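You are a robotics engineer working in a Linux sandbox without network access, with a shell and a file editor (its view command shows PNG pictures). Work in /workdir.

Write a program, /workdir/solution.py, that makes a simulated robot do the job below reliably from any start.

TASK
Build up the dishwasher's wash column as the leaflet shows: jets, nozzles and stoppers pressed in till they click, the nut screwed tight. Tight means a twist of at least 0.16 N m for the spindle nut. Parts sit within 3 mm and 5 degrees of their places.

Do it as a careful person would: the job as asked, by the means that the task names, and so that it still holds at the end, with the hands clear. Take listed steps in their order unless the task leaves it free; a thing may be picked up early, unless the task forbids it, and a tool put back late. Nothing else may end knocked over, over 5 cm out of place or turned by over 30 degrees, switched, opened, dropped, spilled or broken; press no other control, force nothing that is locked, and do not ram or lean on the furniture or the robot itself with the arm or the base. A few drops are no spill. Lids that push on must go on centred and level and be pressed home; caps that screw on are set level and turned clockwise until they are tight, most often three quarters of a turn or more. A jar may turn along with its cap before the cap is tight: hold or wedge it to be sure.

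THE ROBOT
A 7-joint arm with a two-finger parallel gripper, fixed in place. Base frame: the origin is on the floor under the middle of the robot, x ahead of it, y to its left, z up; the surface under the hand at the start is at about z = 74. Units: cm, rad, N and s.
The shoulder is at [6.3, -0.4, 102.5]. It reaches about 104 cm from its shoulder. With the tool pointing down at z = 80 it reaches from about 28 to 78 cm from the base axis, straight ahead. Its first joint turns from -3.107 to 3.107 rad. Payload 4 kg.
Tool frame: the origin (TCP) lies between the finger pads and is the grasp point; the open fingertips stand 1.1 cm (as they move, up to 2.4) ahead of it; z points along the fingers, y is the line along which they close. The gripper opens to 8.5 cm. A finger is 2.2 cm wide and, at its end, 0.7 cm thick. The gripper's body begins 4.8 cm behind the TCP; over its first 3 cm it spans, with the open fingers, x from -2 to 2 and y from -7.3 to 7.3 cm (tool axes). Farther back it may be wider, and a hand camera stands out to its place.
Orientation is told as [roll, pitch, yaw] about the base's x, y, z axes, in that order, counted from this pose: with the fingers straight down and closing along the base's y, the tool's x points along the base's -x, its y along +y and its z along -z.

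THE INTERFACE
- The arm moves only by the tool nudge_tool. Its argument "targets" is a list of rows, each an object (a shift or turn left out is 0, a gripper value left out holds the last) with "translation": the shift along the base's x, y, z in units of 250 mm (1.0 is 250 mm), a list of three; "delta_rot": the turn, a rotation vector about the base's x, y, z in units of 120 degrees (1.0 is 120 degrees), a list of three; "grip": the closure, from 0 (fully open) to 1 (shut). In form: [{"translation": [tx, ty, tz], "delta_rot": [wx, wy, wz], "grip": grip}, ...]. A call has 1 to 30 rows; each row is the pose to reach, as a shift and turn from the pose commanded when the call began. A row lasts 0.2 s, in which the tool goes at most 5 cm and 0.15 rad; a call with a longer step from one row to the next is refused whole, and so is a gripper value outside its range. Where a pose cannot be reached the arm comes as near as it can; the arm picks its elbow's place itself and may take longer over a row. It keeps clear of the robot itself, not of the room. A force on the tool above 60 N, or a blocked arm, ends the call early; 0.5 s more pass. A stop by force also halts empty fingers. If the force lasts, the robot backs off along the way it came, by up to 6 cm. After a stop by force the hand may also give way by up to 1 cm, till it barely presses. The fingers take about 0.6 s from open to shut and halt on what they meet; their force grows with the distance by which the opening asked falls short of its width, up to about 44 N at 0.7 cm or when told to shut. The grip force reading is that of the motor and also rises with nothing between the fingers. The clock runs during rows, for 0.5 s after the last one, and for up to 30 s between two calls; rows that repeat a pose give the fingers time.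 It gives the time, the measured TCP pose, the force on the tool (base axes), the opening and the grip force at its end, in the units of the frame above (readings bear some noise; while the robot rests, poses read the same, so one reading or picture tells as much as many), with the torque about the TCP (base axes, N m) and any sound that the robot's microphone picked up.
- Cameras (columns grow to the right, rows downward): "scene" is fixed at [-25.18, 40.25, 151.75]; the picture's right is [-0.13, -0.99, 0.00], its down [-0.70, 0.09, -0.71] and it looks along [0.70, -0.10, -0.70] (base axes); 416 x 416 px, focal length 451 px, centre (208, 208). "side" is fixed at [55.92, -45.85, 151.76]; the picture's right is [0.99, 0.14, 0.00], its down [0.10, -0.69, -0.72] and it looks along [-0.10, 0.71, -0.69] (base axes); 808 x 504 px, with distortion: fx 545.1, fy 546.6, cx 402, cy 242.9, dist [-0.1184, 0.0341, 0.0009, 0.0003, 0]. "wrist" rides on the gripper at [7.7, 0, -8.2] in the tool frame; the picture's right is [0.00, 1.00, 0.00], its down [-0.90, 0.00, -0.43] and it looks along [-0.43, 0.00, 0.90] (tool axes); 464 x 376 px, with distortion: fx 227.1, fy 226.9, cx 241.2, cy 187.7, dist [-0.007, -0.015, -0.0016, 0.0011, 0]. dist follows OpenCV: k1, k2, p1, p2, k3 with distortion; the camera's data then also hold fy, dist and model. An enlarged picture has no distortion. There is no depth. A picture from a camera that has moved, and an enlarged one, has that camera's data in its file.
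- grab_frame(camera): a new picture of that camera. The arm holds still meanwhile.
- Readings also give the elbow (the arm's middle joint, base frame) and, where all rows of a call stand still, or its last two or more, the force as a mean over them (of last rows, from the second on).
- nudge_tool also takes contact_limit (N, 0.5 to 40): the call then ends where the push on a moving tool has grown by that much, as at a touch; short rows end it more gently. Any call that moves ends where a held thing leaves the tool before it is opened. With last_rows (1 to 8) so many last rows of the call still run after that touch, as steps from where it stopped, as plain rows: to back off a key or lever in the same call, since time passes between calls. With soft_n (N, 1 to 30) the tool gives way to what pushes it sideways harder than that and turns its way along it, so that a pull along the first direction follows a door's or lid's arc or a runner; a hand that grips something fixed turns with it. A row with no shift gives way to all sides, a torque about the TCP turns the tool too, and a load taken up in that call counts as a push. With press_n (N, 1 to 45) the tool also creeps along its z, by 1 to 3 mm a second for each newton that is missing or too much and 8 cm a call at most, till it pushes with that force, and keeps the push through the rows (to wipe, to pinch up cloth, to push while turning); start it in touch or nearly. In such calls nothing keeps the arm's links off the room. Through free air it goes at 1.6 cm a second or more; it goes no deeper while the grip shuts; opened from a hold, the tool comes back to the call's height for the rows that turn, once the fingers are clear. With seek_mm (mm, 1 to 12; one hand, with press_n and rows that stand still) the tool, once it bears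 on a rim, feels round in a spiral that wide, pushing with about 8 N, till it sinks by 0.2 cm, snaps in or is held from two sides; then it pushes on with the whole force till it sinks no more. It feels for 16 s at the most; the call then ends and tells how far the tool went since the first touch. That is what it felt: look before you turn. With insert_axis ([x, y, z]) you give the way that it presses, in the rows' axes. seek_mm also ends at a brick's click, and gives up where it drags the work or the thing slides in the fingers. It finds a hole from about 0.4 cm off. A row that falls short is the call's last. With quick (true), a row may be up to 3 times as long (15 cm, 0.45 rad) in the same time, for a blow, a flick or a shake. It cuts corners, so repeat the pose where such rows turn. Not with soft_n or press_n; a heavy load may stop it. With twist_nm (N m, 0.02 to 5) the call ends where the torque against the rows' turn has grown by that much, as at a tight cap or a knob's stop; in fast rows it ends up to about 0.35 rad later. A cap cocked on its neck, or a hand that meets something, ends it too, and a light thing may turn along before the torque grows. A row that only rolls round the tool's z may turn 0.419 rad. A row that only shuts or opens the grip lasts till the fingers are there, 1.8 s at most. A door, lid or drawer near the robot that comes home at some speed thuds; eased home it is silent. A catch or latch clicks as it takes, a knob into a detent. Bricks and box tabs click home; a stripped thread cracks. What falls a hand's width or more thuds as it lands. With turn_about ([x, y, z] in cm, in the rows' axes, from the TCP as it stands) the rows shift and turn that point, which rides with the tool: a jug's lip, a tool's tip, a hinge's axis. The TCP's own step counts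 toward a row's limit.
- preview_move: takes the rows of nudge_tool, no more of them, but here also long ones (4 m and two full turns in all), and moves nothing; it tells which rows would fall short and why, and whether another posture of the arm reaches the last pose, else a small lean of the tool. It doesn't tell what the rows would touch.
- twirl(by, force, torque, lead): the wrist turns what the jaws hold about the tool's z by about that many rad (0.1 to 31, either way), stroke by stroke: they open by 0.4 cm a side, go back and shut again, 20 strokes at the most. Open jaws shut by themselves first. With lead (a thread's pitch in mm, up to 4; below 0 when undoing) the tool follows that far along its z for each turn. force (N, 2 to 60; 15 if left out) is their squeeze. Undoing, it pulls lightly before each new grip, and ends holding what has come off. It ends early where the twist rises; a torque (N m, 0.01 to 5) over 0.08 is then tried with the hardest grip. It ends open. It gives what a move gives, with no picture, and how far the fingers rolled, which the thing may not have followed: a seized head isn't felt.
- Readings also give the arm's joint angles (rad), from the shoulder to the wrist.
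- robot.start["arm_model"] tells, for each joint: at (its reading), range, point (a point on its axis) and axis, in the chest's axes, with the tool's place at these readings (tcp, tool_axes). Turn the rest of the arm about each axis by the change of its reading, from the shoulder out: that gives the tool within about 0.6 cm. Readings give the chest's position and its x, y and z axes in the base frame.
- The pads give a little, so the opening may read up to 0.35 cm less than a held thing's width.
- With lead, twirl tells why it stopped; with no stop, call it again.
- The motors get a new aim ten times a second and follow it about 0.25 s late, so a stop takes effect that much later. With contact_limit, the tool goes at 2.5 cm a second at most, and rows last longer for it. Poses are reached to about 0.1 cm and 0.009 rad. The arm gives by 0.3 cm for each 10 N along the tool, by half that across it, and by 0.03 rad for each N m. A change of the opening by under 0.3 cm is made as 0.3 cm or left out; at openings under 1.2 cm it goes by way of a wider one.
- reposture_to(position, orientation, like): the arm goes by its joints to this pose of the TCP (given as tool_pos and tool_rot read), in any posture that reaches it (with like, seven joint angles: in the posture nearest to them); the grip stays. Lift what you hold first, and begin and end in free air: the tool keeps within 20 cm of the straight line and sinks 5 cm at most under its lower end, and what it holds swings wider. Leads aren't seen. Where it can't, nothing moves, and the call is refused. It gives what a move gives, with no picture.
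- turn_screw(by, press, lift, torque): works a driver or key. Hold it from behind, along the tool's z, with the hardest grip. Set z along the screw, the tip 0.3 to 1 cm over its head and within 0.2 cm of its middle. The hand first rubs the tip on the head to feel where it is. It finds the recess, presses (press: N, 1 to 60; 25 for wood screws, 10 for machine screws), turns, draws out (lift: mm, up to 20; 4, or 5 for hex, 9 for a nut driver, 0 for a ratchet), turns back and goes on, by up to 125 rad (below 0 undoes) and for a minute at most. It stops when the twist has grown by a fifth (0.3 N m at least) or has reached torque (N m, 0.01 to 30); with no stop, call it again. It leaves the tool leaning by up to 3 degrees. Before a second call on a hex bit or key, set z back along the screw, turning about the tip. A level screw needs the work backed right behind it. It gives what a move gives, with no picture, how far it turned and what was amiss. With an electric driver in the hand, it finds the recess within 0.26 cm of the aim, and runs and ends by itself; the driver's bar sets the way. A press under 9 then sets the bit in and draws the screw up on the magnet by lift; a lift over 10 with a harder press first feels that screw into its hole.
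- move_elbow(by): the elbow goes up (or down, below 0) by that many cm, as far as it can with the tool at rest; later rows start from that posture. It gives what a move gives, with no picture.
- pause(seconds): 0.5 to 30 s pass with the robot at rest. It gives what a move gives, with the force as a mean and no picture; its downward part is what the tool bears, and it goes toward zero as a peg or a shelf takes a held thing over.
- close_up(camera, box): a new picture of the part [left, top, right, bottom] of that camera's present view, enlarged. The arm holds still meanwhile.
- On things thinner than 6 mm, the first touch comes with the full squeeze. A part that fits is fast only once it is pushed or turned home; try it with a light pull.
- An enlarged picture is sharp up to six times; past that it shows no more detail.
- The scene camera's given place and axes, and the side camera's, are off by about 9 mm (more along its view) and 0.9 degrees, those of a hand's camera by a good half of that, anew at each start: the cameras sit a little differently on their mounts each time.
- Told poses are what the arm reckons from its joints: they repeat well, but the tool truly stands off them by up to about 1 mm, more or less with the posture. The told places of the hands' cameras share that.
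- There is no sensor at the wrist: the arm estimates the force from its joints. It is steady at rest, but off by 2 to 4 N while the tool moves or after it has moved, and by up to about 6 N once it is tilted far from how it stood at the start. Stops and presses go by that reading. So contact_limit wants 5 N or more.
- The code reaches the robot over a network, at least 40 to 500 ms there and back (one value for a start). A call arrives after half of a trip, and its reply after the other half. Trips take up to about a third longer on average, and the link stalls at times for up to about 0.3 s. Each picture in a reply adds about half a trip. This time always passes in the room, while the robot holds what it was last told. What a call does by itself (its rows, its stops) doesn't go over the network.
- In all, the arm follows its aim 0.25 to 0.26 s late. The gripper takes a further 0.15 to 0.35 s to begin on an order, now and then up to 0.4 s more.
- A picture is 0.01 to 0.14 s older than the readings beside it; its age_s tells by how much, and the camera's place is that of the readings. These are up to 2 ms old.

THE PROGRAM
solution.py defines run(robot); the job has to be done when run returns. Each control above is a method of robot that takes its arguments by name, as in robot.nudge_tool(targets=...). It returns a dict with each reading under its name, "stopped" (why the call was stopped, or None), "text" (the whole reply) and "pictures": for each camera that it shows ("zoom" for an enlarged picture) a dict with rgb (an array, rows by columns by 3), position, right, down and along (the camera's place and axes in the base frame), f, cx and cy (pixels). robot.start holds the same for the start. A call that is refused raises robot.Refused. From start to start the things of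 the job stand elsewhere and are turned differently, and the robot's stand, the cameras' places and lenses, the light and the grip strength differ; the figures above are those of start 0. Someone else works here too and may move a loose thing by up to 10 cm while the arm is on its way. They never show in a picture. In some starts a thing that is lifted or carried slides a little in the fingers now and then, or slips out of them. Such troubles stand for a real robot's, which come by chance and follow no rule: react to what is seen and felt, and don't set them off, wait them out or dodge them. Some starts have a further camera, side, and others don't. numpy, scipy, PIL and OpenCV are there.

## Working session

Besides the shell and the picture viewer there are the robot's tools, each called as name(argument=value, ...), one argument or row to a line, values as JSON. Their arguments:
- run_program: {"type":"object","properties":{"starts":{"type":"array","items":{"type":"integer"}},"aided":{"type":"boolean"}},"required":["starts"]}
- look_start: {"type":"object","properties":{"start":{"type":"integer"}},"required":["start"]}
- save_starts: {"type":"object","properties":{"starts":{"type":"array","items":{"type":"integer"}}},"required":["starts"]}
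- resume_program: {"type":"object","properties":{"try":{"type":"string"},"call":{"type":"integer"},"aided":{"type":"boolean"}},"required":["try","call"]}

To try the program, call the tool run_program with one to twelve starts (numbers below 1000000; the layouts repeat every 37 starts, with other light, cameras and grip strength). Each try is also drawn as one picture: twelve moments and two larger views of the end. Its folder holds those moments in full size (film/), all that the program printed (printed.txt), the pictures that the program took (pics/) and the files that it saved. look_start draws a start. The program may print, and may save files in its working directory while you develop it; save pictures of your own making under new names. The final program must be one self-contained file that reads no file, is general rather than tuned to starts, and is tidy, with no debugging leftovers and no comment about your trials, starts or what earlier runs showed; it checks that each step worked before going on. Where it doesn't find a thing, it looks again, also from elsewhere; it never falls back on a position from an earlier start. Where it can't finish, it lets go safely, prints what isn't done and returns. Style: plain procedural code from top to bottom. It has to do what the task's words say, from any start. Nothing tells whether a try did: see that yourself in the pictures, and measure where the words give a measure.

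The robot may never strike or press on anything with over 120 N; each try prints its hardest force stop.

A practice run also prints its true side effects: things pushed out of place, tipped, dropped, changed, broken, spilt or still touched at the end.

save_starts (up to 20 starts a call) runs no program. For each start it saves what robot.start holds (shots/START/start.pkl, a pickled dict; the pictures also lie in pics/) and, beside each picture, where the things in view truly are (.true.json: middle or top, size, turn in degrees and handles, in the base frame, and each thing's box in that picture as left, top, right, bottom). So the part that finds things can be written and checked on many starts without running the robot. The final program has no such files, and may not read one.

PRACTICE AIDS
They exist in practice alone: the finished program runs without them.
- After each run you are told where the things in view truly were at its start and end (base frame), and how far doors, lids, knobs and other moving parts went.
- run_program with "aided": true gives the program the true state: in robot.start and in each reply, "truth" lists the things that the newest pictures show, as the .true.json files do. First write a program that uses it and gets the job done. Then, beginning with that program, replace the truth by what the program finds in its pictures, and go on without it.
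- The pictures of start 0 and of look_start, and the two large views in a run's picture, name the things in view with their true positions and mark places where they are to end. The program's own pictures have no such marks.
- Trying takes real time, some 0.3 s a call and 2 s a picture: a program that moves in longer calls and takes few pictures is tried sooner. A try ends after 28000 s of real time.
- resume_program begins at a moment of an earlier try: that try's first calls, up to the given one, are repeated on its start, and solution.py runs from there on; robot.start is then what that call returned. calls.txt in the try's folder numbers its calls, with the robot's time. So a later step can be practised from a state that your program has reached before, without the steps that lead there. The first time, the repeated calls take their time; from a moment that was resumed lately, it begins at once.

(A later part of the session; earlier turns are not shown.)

View /workdir/m.png

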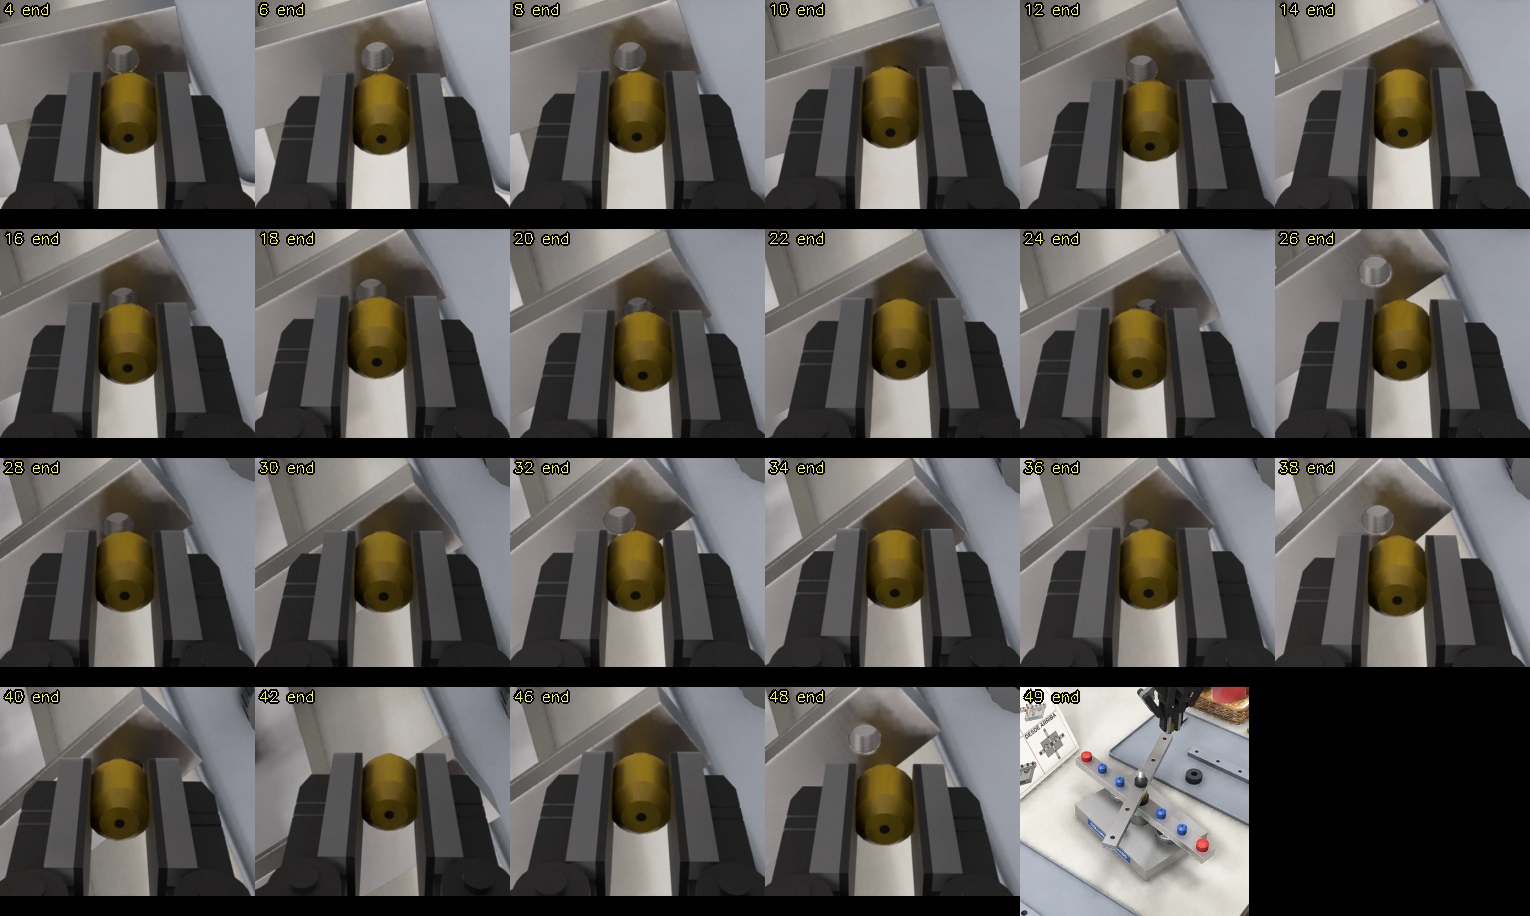

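```bash
cd /workdir/dev; wc -l *.py; cat bx.sh; cat p13.py; cat p8.py
```

```text
    67 a_head.py
    99 b_geom.py
   100 base.py
   139 c_pic.py
    24 cal1.py
    20 cal2.py
    14 cal3.py
   160 d_hand.py
    29 e1.py
    46 e2.py
    36 e_cal.py
     4 ed.py
    70 f_look.py
   157 g_room.py
    17 geo1.py
    92 h_find.py
   221 i_survey.py
   247 j_grasp.py
   373 k_work.py
    12 lib.py
    41 m_run.py
    26 mont.py
    16 mos.py
    52 p1.py
    20 p10.py
    13 p11.py
    16 p12.py
    38 p13.py
    33 p2.py
    33 p3.py
    44 p4.py
    12 p5.py
    18 p6.py
    38 p7.py
     2 p8.py
    11 p9.py
    15 pv.py
    10 t1.py
    24 t10.py
    34 t11.py
    12 t12.py
    26 t13.py
    13 t14.py
     7 t15.py
     8 t16.py
    18 t17.py
    19 t18.py
    14 t19.py
    10 t2.py
     6 t20.py
    29 t21.py
    12 t22.py
    13 t23.py
    38 t24.py
    25 t25.py
    21 t26.py
    33 t27.py
    16 t28.py
    17 t29.py
    15 t3.py
    17 t30.py
     8 t31.py
    19 t32.py
    10 t4.py
    27 t5.py
    18 t6.py
    26 t7.py
    21 t8.py
     9 t9.py
    80 vis0.py
   117 z_exp.py
  3127 total
#!/bin/bash
cd /workdir; cat dev/[a-y]_*.py dev/z_exp.py dev/$1 > solution.py; python3 -c "import ast;ast.parse(open('solution.py').read())"
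def prepare():
    restore(state['robot'], '016_start0', 599)
    S = pickle.load(open('/workdir/runs/017_start0/log.pkl', 'rb'))[-1]['state']
    state['offsets'] = [np.median(S['offsets'], 0)] * 5; state['camera error'] = S['camera error']
    act('pause', seconds=0.5)
    state['limit'] = 9999
    grip, arm, yaw = plan('nozzle')
    take(grip)
def aim_at(ahead, aside, h):
    for _ in range(3):
        try:
            way = seating(state['held'], seat_maps('nozzle')[-1:])
            seat, rot = way['seat'], way['rot']
            if 'rot0' in state: rot = state['rot0']
            state['rot0'] = rot
            over = seat['pos'] - rot @ state['held']['pos'] + (mouth(seat) + 1.5) * UP
            travel(over, rot) if np.linalg.norm(over - state['pos']) > 2 else move(over, rot)
            place = sight_hole(seat)
            break
        except Setback: pass
    out = unit((place - seat['mounted']['pos']) * [1, 1, 0])
    A = np.stack([np.cross(UP, out), out, UP], 1)
    pos = place - rot @ state['held']['pos']
    settle(pos + A @ [ahead, aside, h], rot)
    return pos, A, place
def experiment(robot):
    prepare()
    for speed, h in ((9, 2.3), (9, 1.2)):
      for ahead, aside in [(0, 0), (0, 0), (0, 0), (0.1, 0), (-0.1, 0), (0, 0.1), (0, -0.1), (0.2, 0), (-0.2, 0), (0, 0.2), (0, -0.2)]:
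        pos, A, place = aim_at(ahead, aside, h)
        e0 = (state['pos'] - pos) @ A
        move(np.r_[state['aim'][0][:2], pos[2] - 0.3], step=speed)
        e1, f1 = (state['pos'] - pos) @ A, state['reply']['force'][2]
        if f1 < 4: move(np.r_[state['aim'][0][:2], pos[2] - 0.8], step=0.2, contact_limit=5)
        state['tag'] = 'end'; picture_of(place, 6); say('TRIAL', h, ahead, aside, e0, e1, f1, (state['pos'] - pos) @ A, state['reply']['force'][2], state['heard'], '#%d' % (len(LOG) - 1))
        if 'snap' in state['heard']: return
        move(np.r_[state['pos'][:2], pos[2] + 1.3], step=0.3)
        move(np.r_[state['pos'][:2], pos[2] + 2.3])
def experiment(robot):
    build()
```

```bash
cd /workdir/dev; cat a_head.py d_hand.py
```

```text
"""Builds up the dishwasher's wash column in the order of the leaflet.

Lengths are in cm, angles in rad, forces in N. A pose is a position and a rotation matrix. The
hand's attitude is told by its heading (where the side with the camera points) and its lean about
the closing line (above 0 the camera is on the upper side).
"""
import cv2
import numpy as np
from scipy.optimize import least_squares
from scipy.spatial.transform import Rotation

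UP = np.array([0.0, 0.0, 1.0])

# Turned parts as (radius, height) outlines. Height 0 is the face that a part is seated on.
PROFILE = {
    'jet': [(0, -0.8), (0.36, -0.8), (0.45, -0.68), (0.45, 0), (0.8, 0), (0.8, 1.1), (0.48, 1.4), (0.2, 1.4), (0, 1.4)],
    'nozzle': [(0, -0.8), (0.22, -0.8), (0.32, -0.68), (0.32, 0), (0.7, 0), (0.7, 1.1), (0.42, 1.4), (0.1, 1.4), (0, 1.4)],
    'stopper': [(0, -0.8), (0.48, -0.8), (0.6, -0.68), (0.6, 0), (1.0, 0), (1.0, 1.0), (0, 1.25)],
    'bung': [(0, -2.2), (0.88, -2.2), (1.0, -2.08), (1.0, 0), (1.3, 0), (1.3, 1.25), (1.15, 1.4), (0, 1.4)],
    'ring': [(0.65, 0), (1.6, 0), (1.6, 0.8), (0.65, 0.8)],
    'bush': [(0.65, 0), (1.2, 0), (1.2, 1.6), (0.65, 1.6)],
    'nut': [(0.62, 0), (1.6, 0), (1.6, 1.5), (0.62, 1.5)],
    'cup': [(0, 0), (2.15, 0), (2.15, 3.4), (1.95, 3.4), (1.95, 0.2), (0, 0.2)],
}
COLOURED, TWO_SIDED = ('jet', 'nozzle', 'stopper', 'bung'), ('ring', 'bush', 'nut')
# The parts that are pressed in: their arm, and their holes' distances from its hub.
PLUGS = {'stopper': ('wash arm', [14.4]), 'jet': ('wash arm', [5.2, 10.0]), 'nozzle': ('rinse arm', [6.5, 13.0])}
# How a part is held: its radius there, the stretch of its height that the pads touch, the height that they
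# should stay above, and how far over its seat it may be let go.
HOLD = {'jet': (0.8, 0, 1.1, 0.05, 0.4), 'nozzle': (0.7, 0, 1.1, 0.05, 0.4), 'stopper': (1.0, 0, 1.0, 0.05, 0.4),
        'bung': (1.3, 0, 1.25, -0.2, 1.0), 'cup': (2.15, 2.3, 3.4, 1.9, 0.9), 'ring': (1.6, 0, 0.8, -0.2, 3.2), 'bush': (1.2, 0, 1.6, 0, 2.5),
        'nut': (1.6, 0, 1.5, 0.2, 0.0), 'wash arm': (1.5, -1.6, 0, -1.6, 2.5), 'rinse arm': (1.15, -1.2, 0.4, -1.2, 2.5)}
# Spray arms, from the middle of the upper face; holes are (distance from the hub, radius).
ARM = {
    'wash arm': dict(length=32.0, width=3.0, depth=1.6, hub=(1.5, 1.0), holes=[(5.2, 0.52), (10.0, 0.52), (14.4, 0.67)]),
    'rinse arm': dict(length=29.0, width=2.2, depth=1.2, hub=(1.15, 0.8), holes=[(6.5, 0.38), (13.0, 0.38)]),
}
# The column, from the middle of its block's upper face.
BLOCK = (20.0, 14.0, 3.0)
CUP_WELLS, CUP_WELL_RADIUS = [(6.2, 1.2), (-6.2, 1.2)], 2.275
BUNG_WELL, BUNG_WELL_RADIUS = (0.0, -4.7), 1.075
WELL_DEPTH, BOSS_HEIGHT, SPINDLE_HEIGHT = 2.2, 2.0, 11.35
THICKNESS = {'ring': 0.8, 'wash arm': 2.6, 'bush': 1.6, 'rinse arm': 2.0}

# The trays, from the middle of the floor: the rack's middle and length, its holes, and the side of the arm's two rests.
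TRAY = {
    'wash tray': dict(rack=(0.0, 27.8), holes=[(-12.5, 0.5), (-7.5, 0.5), (-2.5, 0.5), (2.5, 0.5), (7.5, 0.65), (12.5, 0.65)], rests=7.0),
    'rinse tray': dict(rack=(-5.0, 17.8), holes=[(-12.5, 0.36), (-7.5, 0.36), (-2.5, 0.36), (2.5, 0.36)], rests=-7.0),
}
TRAY_SIZE, TRAY_FLOOR, RIM = (34.0, 22.0), 0.4, 0.4
# How many there are of each part, in the order in which they are looked for.
COUNT = {'wash arm': 1, 'rinse arm': 1, 'jet': 4, 'stopper': 2, 'bung': 1, 'ring': 2, 'bush': 1, 'nozzle': 4, 'cup': 2, 'nut': 1}

LEAFLET = ['bung', 'cup', 'cup', 'ring', 'wash arm'] + ['stopper'] * 2 + ['jet'] * 4 + ['bush', 'rinse arm'] + ['nozzle'] * 4 + ['ring', 'nut']
# Where a part is tried if it meets its seat's rim: along the hand's heading, and across it.
TRIALS = [(0, 0), (0.2, 0), (-0.2, 0), (0, 0.2), (0, -0.2), (0.4, 0), (-0.4, 0), (0.25, 0.25), (-0.25, -0.25), (0.25, -0.25), (-0.25, 0.25)]
NUT_TWIST, NUT_PITCH = 0.35, 1.75

state = {}


class Setback(Exception):
    """A move went wrong, and the step has to be taken up anew."""


class Unfinished(Exception):
    """The job cannot be carried on."""


# ---------------------------------------------------------------- the hand

SHOULDER = np.array([6.0, 0.0, 102.5])
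UPPER_ARM, FOREARM, WRIST_TO_TOOL = 42.1, 31.4, 31.0
CAMERA = np.array([7.69, 0.0, -8.2])
FULL_WIDTH, PAD_HALF_WIDTH = 8.5, 1.1
FINGER_BOXES = 7


def tip_reach(width):
    """How far the fingertips stand ahead of the tool point at this opening."""
    return np.interp(width, [0, 1.7, 3.0, 4.3, 6.0, 7.3, 8.5], [2.4, 2.39, 2.32, 2.19, 1.88, 1.55, 1.1])


def hand_boxes(width, link_gap=-1.6):
    """The hand as boxes in the tool frame: pads, fingers, links and palm, then wrist, camera and plug."""
    tip, half = tip_reach(width), width / 2
    boxes = []
    for x, inner, outer, back, front in ((1.1, half, half + 0.75, tip - 3.75, tip), (0.8, half + 0.7, half + 1.45, tip - 3.75, tip - 0.9),
                                         (1.95, max(half + link_gap, 0.1), 6.3 + half / 4, -7.8, tip - 3.6)):
        boxes += [([-x, inner, back], [x, outer, front]), ([-x, -outer, back], [x, -inner, front])]
    boxes += [([-2.0, -4.0, -8.0], [2.0, 4.0, -4.8]), ([-4.0, -4.0, -12.0], [4.0, 4.0, -7.8]), ([-4.7, -4.7, -36.0], [4.7, 4.7, -12.0]),
              ([4.0, -1.4, -11.2], [10.1, 1.4, -7.5]), ([4.0, -4.6, -16.0], [7.6, 4.6, -11.2]), ([-6.4, -1.6, -13.0], [-4.0, 1.6, -8.4])]
    return np.array(boxes)


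def attitude(heading, lean=0.0):
    return turned((heading + np.pi) * UP) @ turned([0, lean, 0]) @ np.diag([-1.0, 1.0, -1.0])


def heading_of(rot):
    return bearing(rot[:, 1]) + np.pi / 2


def lean_of(rot):
    return np.arctan2(rot[:, 2] @ flat(heading_of(rot)), -rot[2, 2])


def azimuth(pos):
    return bearing(pos - SHOULDER)


def polar(radius, angle, z):
    return np.r_[SHOULDER[:2], z] + radius * flat(angle)


def posture(pos, rot):
    """The joint angles for a tool pose with the elbow up, or None beyond the arm's reach."""
    wrist = pos - WRIST_TO_TOOL * rot[:, 2] - SHOULDER
    span = np.linalg.norm(wrist)
    if not UPPER_ARM - FOREARM < span < UPPER_ARM + FOREARM:
        return None
    elbow = np.arccos((span ** 2 - UPPER_ARM ** 2 - FOREARM ** 2) / (2 * UPPER_ARM * FOREARM))
    shoulder = np.arccos(wrist[2] / span) - np.arctan2(FOREARM * np.sin(elbow), UPPER_ARM + FOREARM * np.cos(elbow))
    turn = bearing(wrist)
    forearm = np.sin(shoulder + elbow) * flat(turn) + np.cos(shoulder + elbow) * UP
    level, hinge = flat(turn + np.pi / 2), unit(np.cross(forearm, rot[:, 2]) + 1e-9)
    return np.array([turn, shoulder, 0.0, elbow, np.arctan2(np.cross(hinge, level) @ forearm, hinge @ level),
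                     np.arccos(forearm @ rot[:, 2]), np.arctan2(hinge @ rot[:, 0], -hinge @ rot[:, 1])])


def strain(pos, rot):
    """How near a pose takes the arm to its limits: 0 is easy, and from 1 on it is out of reach."""
    joints = posture(pos, rot)
    if joints is None:
        return 9.0
    elbow, twist, bend, roll = np.abs(joints[3:])
    return max(0, (0.8 - elbow) / 0.45, (elbow - 2.1) / 0.35, (twist - 1.6) / 0.6, (0.7 - bend) / 0.4, (bend - 1.6) / 0.35, (roll - 2.2) / 0.65)


def act(name, **arguments):
    reply = getattr(state['robot'], name)(**arguments)
    take_readings(reply)
    return reply


def take_readings(reply):
    """Notes a reply. The tool's place is read with a small offset from where the hand's camera is told to be."""
    if 'tool_pos' in reply:
        state['pos'], state['width'] = reply['tool_pos'] + np.median(state['offsets'], 0), reply['width']
        state['rot'] = Rotation.from_euler('xyz', reply['tool_rot']).as_matrix() @ np.diag([-1.0, 1.0, -1.0])
        state['aim'], state['reply'] = (state['pos'], state['rot']), reply
    state['heard'] += str(reply.get('heard', ''))


def follow(path, width=None, **options):
    """Takes the tool through the poses of the path. Returns the last reply."""
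    while path:
        pos, rot = state['aim']
        rows = []
        for to_pos, to_rot in path[:30]:
            turn = turn_between(rot, to_rot)
            if np.linalg.norm(turn) > 2.8:
                break
            rows.append({'translation': ((to_pos - pos) / 25).tolist(), 'delta_rot': (turn / np.radians(120)).tolist()})
            if width is not None:
                rows[-1]['grip'] = float(np.clip(1 - width / FULL_WIDTH, 0, 1))
        reply = act('nudge_tool', targets=rows, **options)
        (pos, rot), path = path[len(rows) - 1], path[len(rows):]
        if reply['stopped']:
            break
        if np.linalg.norm(pos - state['pos']) < 0.13 and np.linalg.norm(turn_between(rot, state['rot'])) < 0.013:
            state['aim'] = (pos, rot)
        elif path and np.linalg.norm(pos - state['pos']) > 0.6:
            break
    return reply


def move(pos, rot=None, width=None, step=4.0, **options):
    """Goes straight to a pose, in rows of up to step cm."""
    start, start_rot = state['aim']
    turn = np.zeros(3) if rot is None else turn_between(start_rot, rot)
    count = int(max(np.linalg.norm(pos - start) / step, np.linalg.norm(turn) / 0.125)) + 1
    shares = np.arange(1, count + 1) / count
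    return follow([(start + share * (pos - start), turned(share * turn) @ start_rot) for share in shares], width, **options)


def shift(offset, step=4.0, **options):
    return move(state['aim'][0] + offset, None, step=step, **options)


def settle(pos, rot):
    """Goes to a pose and trims what the arm misses of it."""
    move(pos, rot)
    for _ in range(3):
        miss = pos - state['pos']
        if np.abs(miss).max() < 0.055 and np.linalg.norm(turn_between(rot, state['rot'])) < 0.011:
            break
        if np.abs(miss).max() < 0.1 and np.linalg.norm(turn_between(rot, state['aim'][1])) < 0.1:
            follow([(state['aim'][0] + np.clip(miss, -0.04, 0.04), rot)] * 3)
        else:
            move(pos, rot)
    return np.linalg.norm(pos - state['pos']) < 0.2


def set_width(width):
    return follow([state['aim']], width)


def picture_of(point, span):
    """An enlarged picture from the hand's camera, about span cm wide at the point."""
    lens = state['lens']
    view = corrected(dict(lens, told=(state['pos'] + state['rot'] @ CAMERA, state['rot'] @ lens['rot'])), state['camera error'])
    size = np.array(lens['size'], float)
    half = size / 2 * np.clip(span * lens['f'] / ((point - view['pos']) @ view['rot'][:, 2]) / size[0], 1 / 6, 0.95)
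    middle = np.clip(project(view, point), half, size - half)
    picture = act('close_up', camera='wrist', box=np.r_[middle - half, middle + half].tolist())['pictures']['zoom']
    pos, rot = told_pose(picture)
    state['rot'] = rot @ lens['rot'].T
    state['pos'] = pos - state['rot'] @ CAMERA
    state['offsets'].append(state['pos'] - state['reply']['tool_pos'])
    return corrected(dict(picture, told=(pos, rot), hand=(state['pos'], state['rot']), width=state['width'],
                          smooth=cv2.GaussianBlur(picture['rgb'].astype(np.float32), (0, 0), 1.0)), state['camera error'])


def note_lens(picture):
    """Notes how the camera is turned on the hand, and what it sees."""
    state['lens'] = dict(rot=state['rot'].T @ told_pose(picture)[1], f=picture['f'], cx=picture['cx'], cy=picture['cy'], size=picture['rgb'].shape[1::-1])
```

```bash
cd /workdir/dev; cat k_work.py
```

```text
# ---------------------------------------------------------------- looking after things

def screened_by(things, pos, rot):
    """A test for fit: which points of a thing at this pose lie under or behind these small parts."""
    def hidden(view, points):
        rays, found = unit(points @ rot.T + pos - view['pos']), np.zeros(len(points), bool)
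        for thing in things:
            found |= np.linalg.norm(np.cross(rays, centre_of(thing) - view['pos']), axis=1) < HOLD[thing['kind']][0] + 0.45
        return found

    return hidden


def carried():
    """The held part in the base frame."""
    held = state['held']
    return dict(held, pos=state['pos'] + state['rot'] @ held['pos'], rot=state['rot'] @ held['rot'])


def refit_arm(arm, view, yaws):
    """A mounted arm's pose as a view shows it, tried from these yaws, and the share of its outline that is seen."""
    plugs, trials = riders(arm) + ([carried()] if state['held'] else []), []
    for yaw in yaws:
        rot = turned(yaw * UP)
        trials.append(fit([view], arm['kind'], arm['pos'], rot, [0.06, 0.06, 0.03, 0.004, 0.004, 0.1], (8, 5, 3, 2, 2), hidden=screened_by(plugs, arm['pos'], rot)))
    return max(trials, key=lambda trial: trial[2])


def sight_arm(arm):
    """Looks at a mounted arm from above and notes how it is turned."""
    now, view = bearing(arm['rot'][:, 0]), look_at(arm['pos'], 22)
    edges = outline(arm['kind'], None)
    yaws = now + np.radians(np.arange(-90, 90, 0.5))
    scores = [best_shift(view, placed(edges, arm['pos'], turned(yaw * UP)), 2)[1] for yaw in yaws]
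    _, rot, share = refit_arm(arm, view, yaws[np.argsort(scores)[-3:]])
    if share < 0.3:
        raise Setback(f'the {arm["kind"]} is not seen on the spindle')
    turn_arm_model(arm, bearing(rot[:, 0]))


def swing(arm, yaw):
    """Turns a mounted arm to a yaw, with one of its ends between the fingers."""
    sight_arm(arm)
    path, width = swing_path(arm, yaw), ARM[arm['kind']]['width']
    if not path:
        raise Setback(f'the {arm["kind"]} cannot be turned')
    pos, rot = path[0]
    travel(pos + 4 * UP, rot, width + 1.6)
    expect(move(pos, step=0.5, contact_limit=8))
    set_width(width + 0.15)
    expect(follow(path[1:]))
    settle(*path[-1])
    set_width(width + 1.6)
    shift(4 * UP)
    turn_arm_model(arm, yaw)
    sight_arm(arm)


def align_arms():
    """Turns the mounted arms to lie along and across the base. Returns whether they do."""
    for _ in range(5):
        crooked = []
        for arm in mounted('wash arm') + mounted('rinse arm'):
            sight_arm(arm)
            now = bearing(arm['rot'][:, 0])
            turn = wrap(2 * (proper_yaw(arm['kind']) - now)) / 2
            crooked += [(arm, now + turn)] if abs(turn) > 0.011 else []
        if not crooked:
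            return True
        for arm, yaw in crooked:
            if swing_path(arm, yaw):
                swing(arm, yaw)
    return False


def lose(part):
    """Notes that a part is no longer where it was thought to be."""
    state['things'] = others(part)
    state['last seen'].append((part['kind'], centre_of(part)))


def search(kind):
    """Looks for a missing part: first round the place where one was last seen, then all over the table."""
    for _, place in [entry for entry in state['last seen'] if entry[0] == kind][::-1]:
        place = np.r_[place[:2], state['table'] + 1]
        for span in (14, 30):
            view = look_at(place, span) if not loose(kind) else None
            for fallen in (False, True) if view else []:
                find_in([view], kind, fallen, tries=2)
    state['last seen'] = [entry for entry in state['last seen'] if entry[0] != kind]
    for radius, spread in ((58, 1.04), (44, 1.3), (66, 0.9)):
        if not loose(kind):
            views = survey(azimuth(state['column']['pos']), spread, radius)
            for fallen in (False, True):
                find_in(views, kind, fallen, tries=4)
    if not loose(kind):
        raise Unfinished(f'no {kind} is to be found')


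# ---------------------------------------------------------------- taking and laying down

def at_height(part, height, view):
    """The part, slid along the view's line of sight till its centre is at this height. One picture tells distance poorly."""
    sight = centre_of(part) - view['pos']
    return dict(part, pos=part['pos'] + sight * (height - centre_of(part)[2]) / sight[2])


def refit_loose(part, reach):
    """A part as a picture from here shows it near its known place, or None if it doesn't lie there like that."""
    kind, view = part['kind'], picture_of(centre_of(part), 18 if part['kind'] in ARM else 8)
    offset = match(view, kind, part['pos'], part['rot'], reach)[0]
    pos, rot, share = fit([view], kind, part['pos'], part['rot'], [reach, reach, 0.2, 0.01, 0.01, 0.1], (7, 5, 3, 2, 2), shifts=[offset])
    return at_height(dict(part, pos=pos, rot=rot), centre_of(part)[2], view) if share > 0.45 else None


def sight_held():
    """The held part as a picture shows it in the base frame, the share of its outline that is seen, and the picture."""
    part = carried()
    kind, view = part['kind'], picture_of(centre_of(part), 12 if part['kind'] in ARM else 3.5 + 1.5 * HOLD[part['kind']][0])
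    part = dict(part, pos=state['pos'] + state['rot'] @ (state['as seen'] or state['held'])['pos'], rot=carried()['rot'])
    trials = [fit([view], kind, part['pos'], part['rot'], [0.3, 0.05, 0.3, 0.002, 0.1, 0.002], (7, 5, 3, 2, 2), state['rot'], shifts)
              for shifts in (None, [match(view, kind, part['pos'], part['rot'], 1.2)[0]])]
    pos, rot, share = trials[int(trials[1][2] > trials[0][2] + 0.05)]
    return dict(part, pos=pos, rot=rot), share, view


def in_fingers(part):
    return in_hand(part, state['pos'], state['rot'], part['width'])


def touch_down(grip, pos):
    """Lowers the open fingers till they touch the ground. Returns by how much that is higher than was thought."""
    ground = pos[2] + grip['floor'] - grip['pos'][2] + (tip_reach(grip['opening']) - tip_reach(grip['held']['width'])) * abs(grip['rot'][2, 2])
    expect(move(np.r_[pos[:2], ground + 0.4], step=0.5, contact_limit=8))
    touched = shift(-0.75 * UP, step=0.08, contact_limit=5)['stopped']
    if state['pos'][2] > ground + 0.28:
        raise Setback('a finger met something')
    return state['pos'][2] - ground if touched else 0.0


def take(grip):
    """Picks a part up. It is looked at once more from just above, and again when the fingers have shut."""
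    part, rot, width = grip['part'], grip['rot'], grip['held']['width']
    part['tried'] = part.get('tried', []) + [rot]
    travel(grip['pos'] + 3.5 * UP, rot, grip['opening'])
    seen = refit_loose(part, 1.0)
    if not seen:
        lose(part)
        raise Setback(f'the {part["kind"]} is not where it was')
    moved, turn = centre_of(seen) - centre_of(part), turn_between(part['rot'], seen['rot'])[2]
    part.update(seen)
    if np.linalg.norm(moved) > 0.4 or abs(turn) > 0.1:
        part['tried'].pop()
        raise Setback(f'the {part["kind"]} has moved')
    pos = centre_of(part) + turned(turn * UP) @ (grip['pos'] + moved - centre_of(part))
    rot = turned(turn * UP) @ rot
    settle(pos + 3 * UP, rot)
    if grip['pos'][2] - grip['floor'] < 0.12:
        rise = touch_down(grip, pos) * UP
        pos, part['pos'] = pos + rise, part['pos'] + rise
    else:
        expect(move(pos, step=0.5, contact_limit=8))
    settle(pos, rot)
    set_width(0)
    if not (width - 0.45 if grip['for_seat'] else 0.5 * width) < state['width'] < width + 0.4:
        set_width(grip['opening'])
        lose(part)
        raise Setback(f'the fingers missed the {part["kind"]}')
    state['things'], state['held'] = others(part), in_hand(part, state['pos'], state['rot'], state['width'] + 0.1)
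    if grip['for_seat']:
        seen, _, view = sight_held()
        state['held'], state['as seen'] = in_fingers(at_height(seen, centre_of(part)[2], view)), in_fingers(seen)
    expect(shift(3 * UP, step=1.5))


def check_hold():
    """Looks at the held part. Returns whether it sits in the fingers as before; if not, notes how it sits now."""
    seen, share, _ = sight_held()
    now, before = in_fingers(seen), state['as seen']
    slide, sight = centre_of(now) - centre_of(before), unit(centre_of(before) - CAMERA)
    if np.linalg.norm(slide - 0.7 * (slide @ sight) * sight) < 0.1 and abs(upright_lean(now) - upright_lean(before)) < 0.08:
        return True
    state['held'] = dict(now, pos=now['pos'] + centre_of(state['held']) - centre_of(before))
    state['as seen'] = now if share > 0.3 else None
    return False


def let_go(rise=3.5):
    """Opens the fingers a little and lifts them. Returns the part as it was let go."""
    part = carried()
    set_width(part['width'] + 0.9)
    state['held'] = state['as seen'] = None
    shift(rise * UP, step=2)
    return dict(kind=part['kind'], pos=part['pos'], rot=part['rot'])


def park():
    """Lays the held part down on a clear place, and looks at how it has come to rest."""
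    way = parking(state['held'], parking_places(), room_map(state['things'], 0.8))
    if not way:
        raise Unfinished(f'there is no place to lay the {state["held"]["kind"]} down')
    travel(way['pos'] + 2 * UP, way['rot'])
    shift(-2.5 * UP, step=0.2, contact_limit=5)
    shift(0.1 * UP)
    part = let_go()
    found = examine(part['kind'], centre_of(part), bearing(part['rot'][:, 0]), [])
    if found:
        state['things'].append(dict(found, parked=True))
    else:
        lose(part)


# ---------------------------------------------------------------- mounting

def mouth(seat):
    """How far over its seat a part begins to go in."""
    kind = seat['kind']
    if on_spindle(kind):
        return state['column']['pos'][2] + SPINDLE_HEIGHT - seat['pos'][2] + (ARM[kind]['depth'] if kind in ARM else 0)
    return -PROFILE[kind][0][1] if kind in PLUGS else WELL_DEPTH


def sight_hole(seat):
    """Where a hole of a mounted arm is, seen in a picture from here, so that the errors of hand and camera drop out."""
    arm = seat['mounted']
    turns = np.array([0, -0.15, 0.15, -0.3, 0.3, -0.5, 0.5, -0.75, 0.75, -1.0, 1.0]) / abs(seat['spot'][0])
    pos, rot, share = refit_arm(arm, picture_of(seat['pos'], 13), bearing(arm['rot'][:, 0]) + turns)
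    if share < 0.6:
        sight_arm(arm)
        raise Setback(f'the {arm["kind"]} has turned')
    turn_arm_model(arm, bearing(rot[:, 0]))
    seat['pos'] = arm['pos'] + arm['rot'] @ seat['spot']
    return pos + rot @ seat['spot']


def feel_in(way):
    """Lowers the held part into its seat, and tries a little to each side where it meets the rim.

    Returns the hand's position with the part on its seat, or None if it has not gone in.
    """
    seat, rot, kind = way['seat'], way['rot'], way['seat']['kind']
    entered = mouth(seat) - sag(seat) - (0.2 if kind == 'nut' else 0.35 if kind in PLUGS else 0.8)
    over = seat['pos'] - rot @ state['held']['pos'] + (mouth(seat) + 1.5) * UP
    travel(over, rot)
    for ahead, aside in TRIALS:
        if not check_hold():
            raise Setback(f'the {kind} has slid in the fingers')
        place = sight_hole(seat) if kind in PLUGS else seat['pos']
        pos = place - rot @ state['held']['pos'] + ahead * flat(heading_of(rot)) + aside * rot[:, 1]
        settle(pos + (mouth(seat) + 0.5) * UP, rot)
        shift(-min(1.5, mouth(seat)) * UP, step=0.2, contact_limit=7)
        if not state['reply']['stopped']:
            lowest = way['short'] if way['short'] and kind not in PLUGS else -sag(seat) - 0.6
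            move(pos + lowest * UP, step=0.2 if kind in PLUGS else 0.5, contact_limit=7)
        if state['width'] < state['held']['width'] - 0.5:
            raise Setback(f'the {kind} has left the fingers')
        if 'snap' in state['heard'] or state['pos'][2] < pos[2] + entered:
            if on_spindle(kind) and state['pos'][2] > pos[2] + way['short'] + 1.5:
                act('nudge_tool', targets=[{}] * 2, press_n=8, seek_mm=2, insert_axis=[0, 0, -1])
            return pos
        move(np.r_[state['pos'][:2], over[2]], rot)
    return None


def press():
    """Pushes straight down, harder and harder, till a plug clicks home. Returns whether it did."""
    pos, rot = state['aim']
    for depth in np.arange(0.8, 3.7, 0.35):
        if 'snap' in state['heard'] or state['reply']['force'][2] > 36 or move(pos - depth * UP, rot, step=0.2)['stopped']:
            break
        state['aim'] = pos - depth * UP, rot
    return 'snap' in state['heard']


def press_with_fingertips(seat):
    """Presses a plug that stands in its hole home from above."""
    top = seat['pos'] + (max(z for _, z in PROFILE[seat['kind']]) + tip_reach(0)) * UP
    heading = min(bearing(seat['mounted']['rot'][:, 0]) + np.pi / 2 * np.array([1, 3]), key=lambda a: abs(wrap(a - azimuth(top))))
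    travel(top + 1.5 * UP, attitude(heading), 0)
    shift(-3 * UP, step=0.2, contact_limit=7)
    clicked = press()
    move(top + 0.3 * UP, attitude(heading), step=0.3)
    shift(3 * UP)
    return clicked


def sits(seat, reach=0.3):
    """Whether a picture from here shows a part upright on this seat."""
    kind = seat['kind']
    view = picture_of(centre_of(seat), 20 if kind in ARM else 8)
    pos, rot, share = fit([view], kind, seat['pos'], seat['rot'], [0.05, 0.05, 0.3, 0.05, 0.05, 0.05], (9, 7, 5, 3, 2))
    return share > 0.3 and np.linalg.norm(pos - seat['pos']) < reach and rot[2, 2] > 0.996


def tighten(seat):
    """Screws the nut down till the twist rises. The hand starts with the nut between its fingers."""
    level, rot = state['held']['pos'][2], state['aim'][1]
    state['held'] = None
    for _ in range(12):
        reply = act('twirl', by=2 * np.pi, force=25, torque=NUT_TWIST, lead=NUT_PITCH)
        if reply['stopped'] and 'torque' in reply['stopped']:
            break
        settle(np.r_[seat['pos'][:2], max(state['pos'][2], seat['pos'][2] + level)], rot)
    tight = bool(reply['stopped']) and state['pos'][2] - level < seat['pos'][2] + 0.45
    set_width(5)
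    shift(4 * UP)
    return tight


def put_on_seat(way):
    """Mounts the held part, and notes it as mounted once that is checked."""
    seat, kind = way['seat'], way['seat']['kind']
    state['heard'] = ''
    pos = feel_in(way)
    if pos is None:
        park()
        return
    if kind == 'nut':
        done = tighten(seat)
    elif kind in PLUGS:
        done = press()
        move(pos + (0 if done else way['short']) * UP, way['rot'], step=0.25)
        let_go()
        done = done or sits(seat, 0.7) and press_with_fingertips(seat)
    else:
        shift(0.1 * UP)
        let_go()
        done = sits(seat)
    if done:
        state['things'].append(seat)
    else:
        lose(seat)
    if done and kind in ARM:
        sight_arm(seat)


def regain():
    """After a setback: notes whether the part is still held, and lifts the hand clear."""
    if state['held'] and state['width'] < state['held']['width'] - 0.5:
        lose(carried())
        state['held'] = state['as seen'] = None
    shift(3 * UP, step=1.5)


def mount(kind):
    """Finds a part of this kind, and keeps at it till it is mounted."""
    count, setbacks = len(mounted(kind)), 0
    for _ in range(16):
        try:
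            if not state['held']:
                setbacks = 0
                if not loose(kind):
                    search(kind)
                grip, arm, yaw = plan(kind)
                if not grip:
                    raise Unfinished(f'the {kind} lies where the hand cannot take it')
                if arm:
                    swing(arm, yaw)
                    continue
                take(grip)
            way = seating(state['held'], seat_maps(kind)) if state['as seen'] and setbacks < 3 else None
            if way:
                put_on_seat(way)
            else:
                park()
        except Setback:
            setbacks += 1
            regain()
        if len(mounted(kind)) > count:
            return
    raise Unfinished(f'the {kind} could not be mounted')
```

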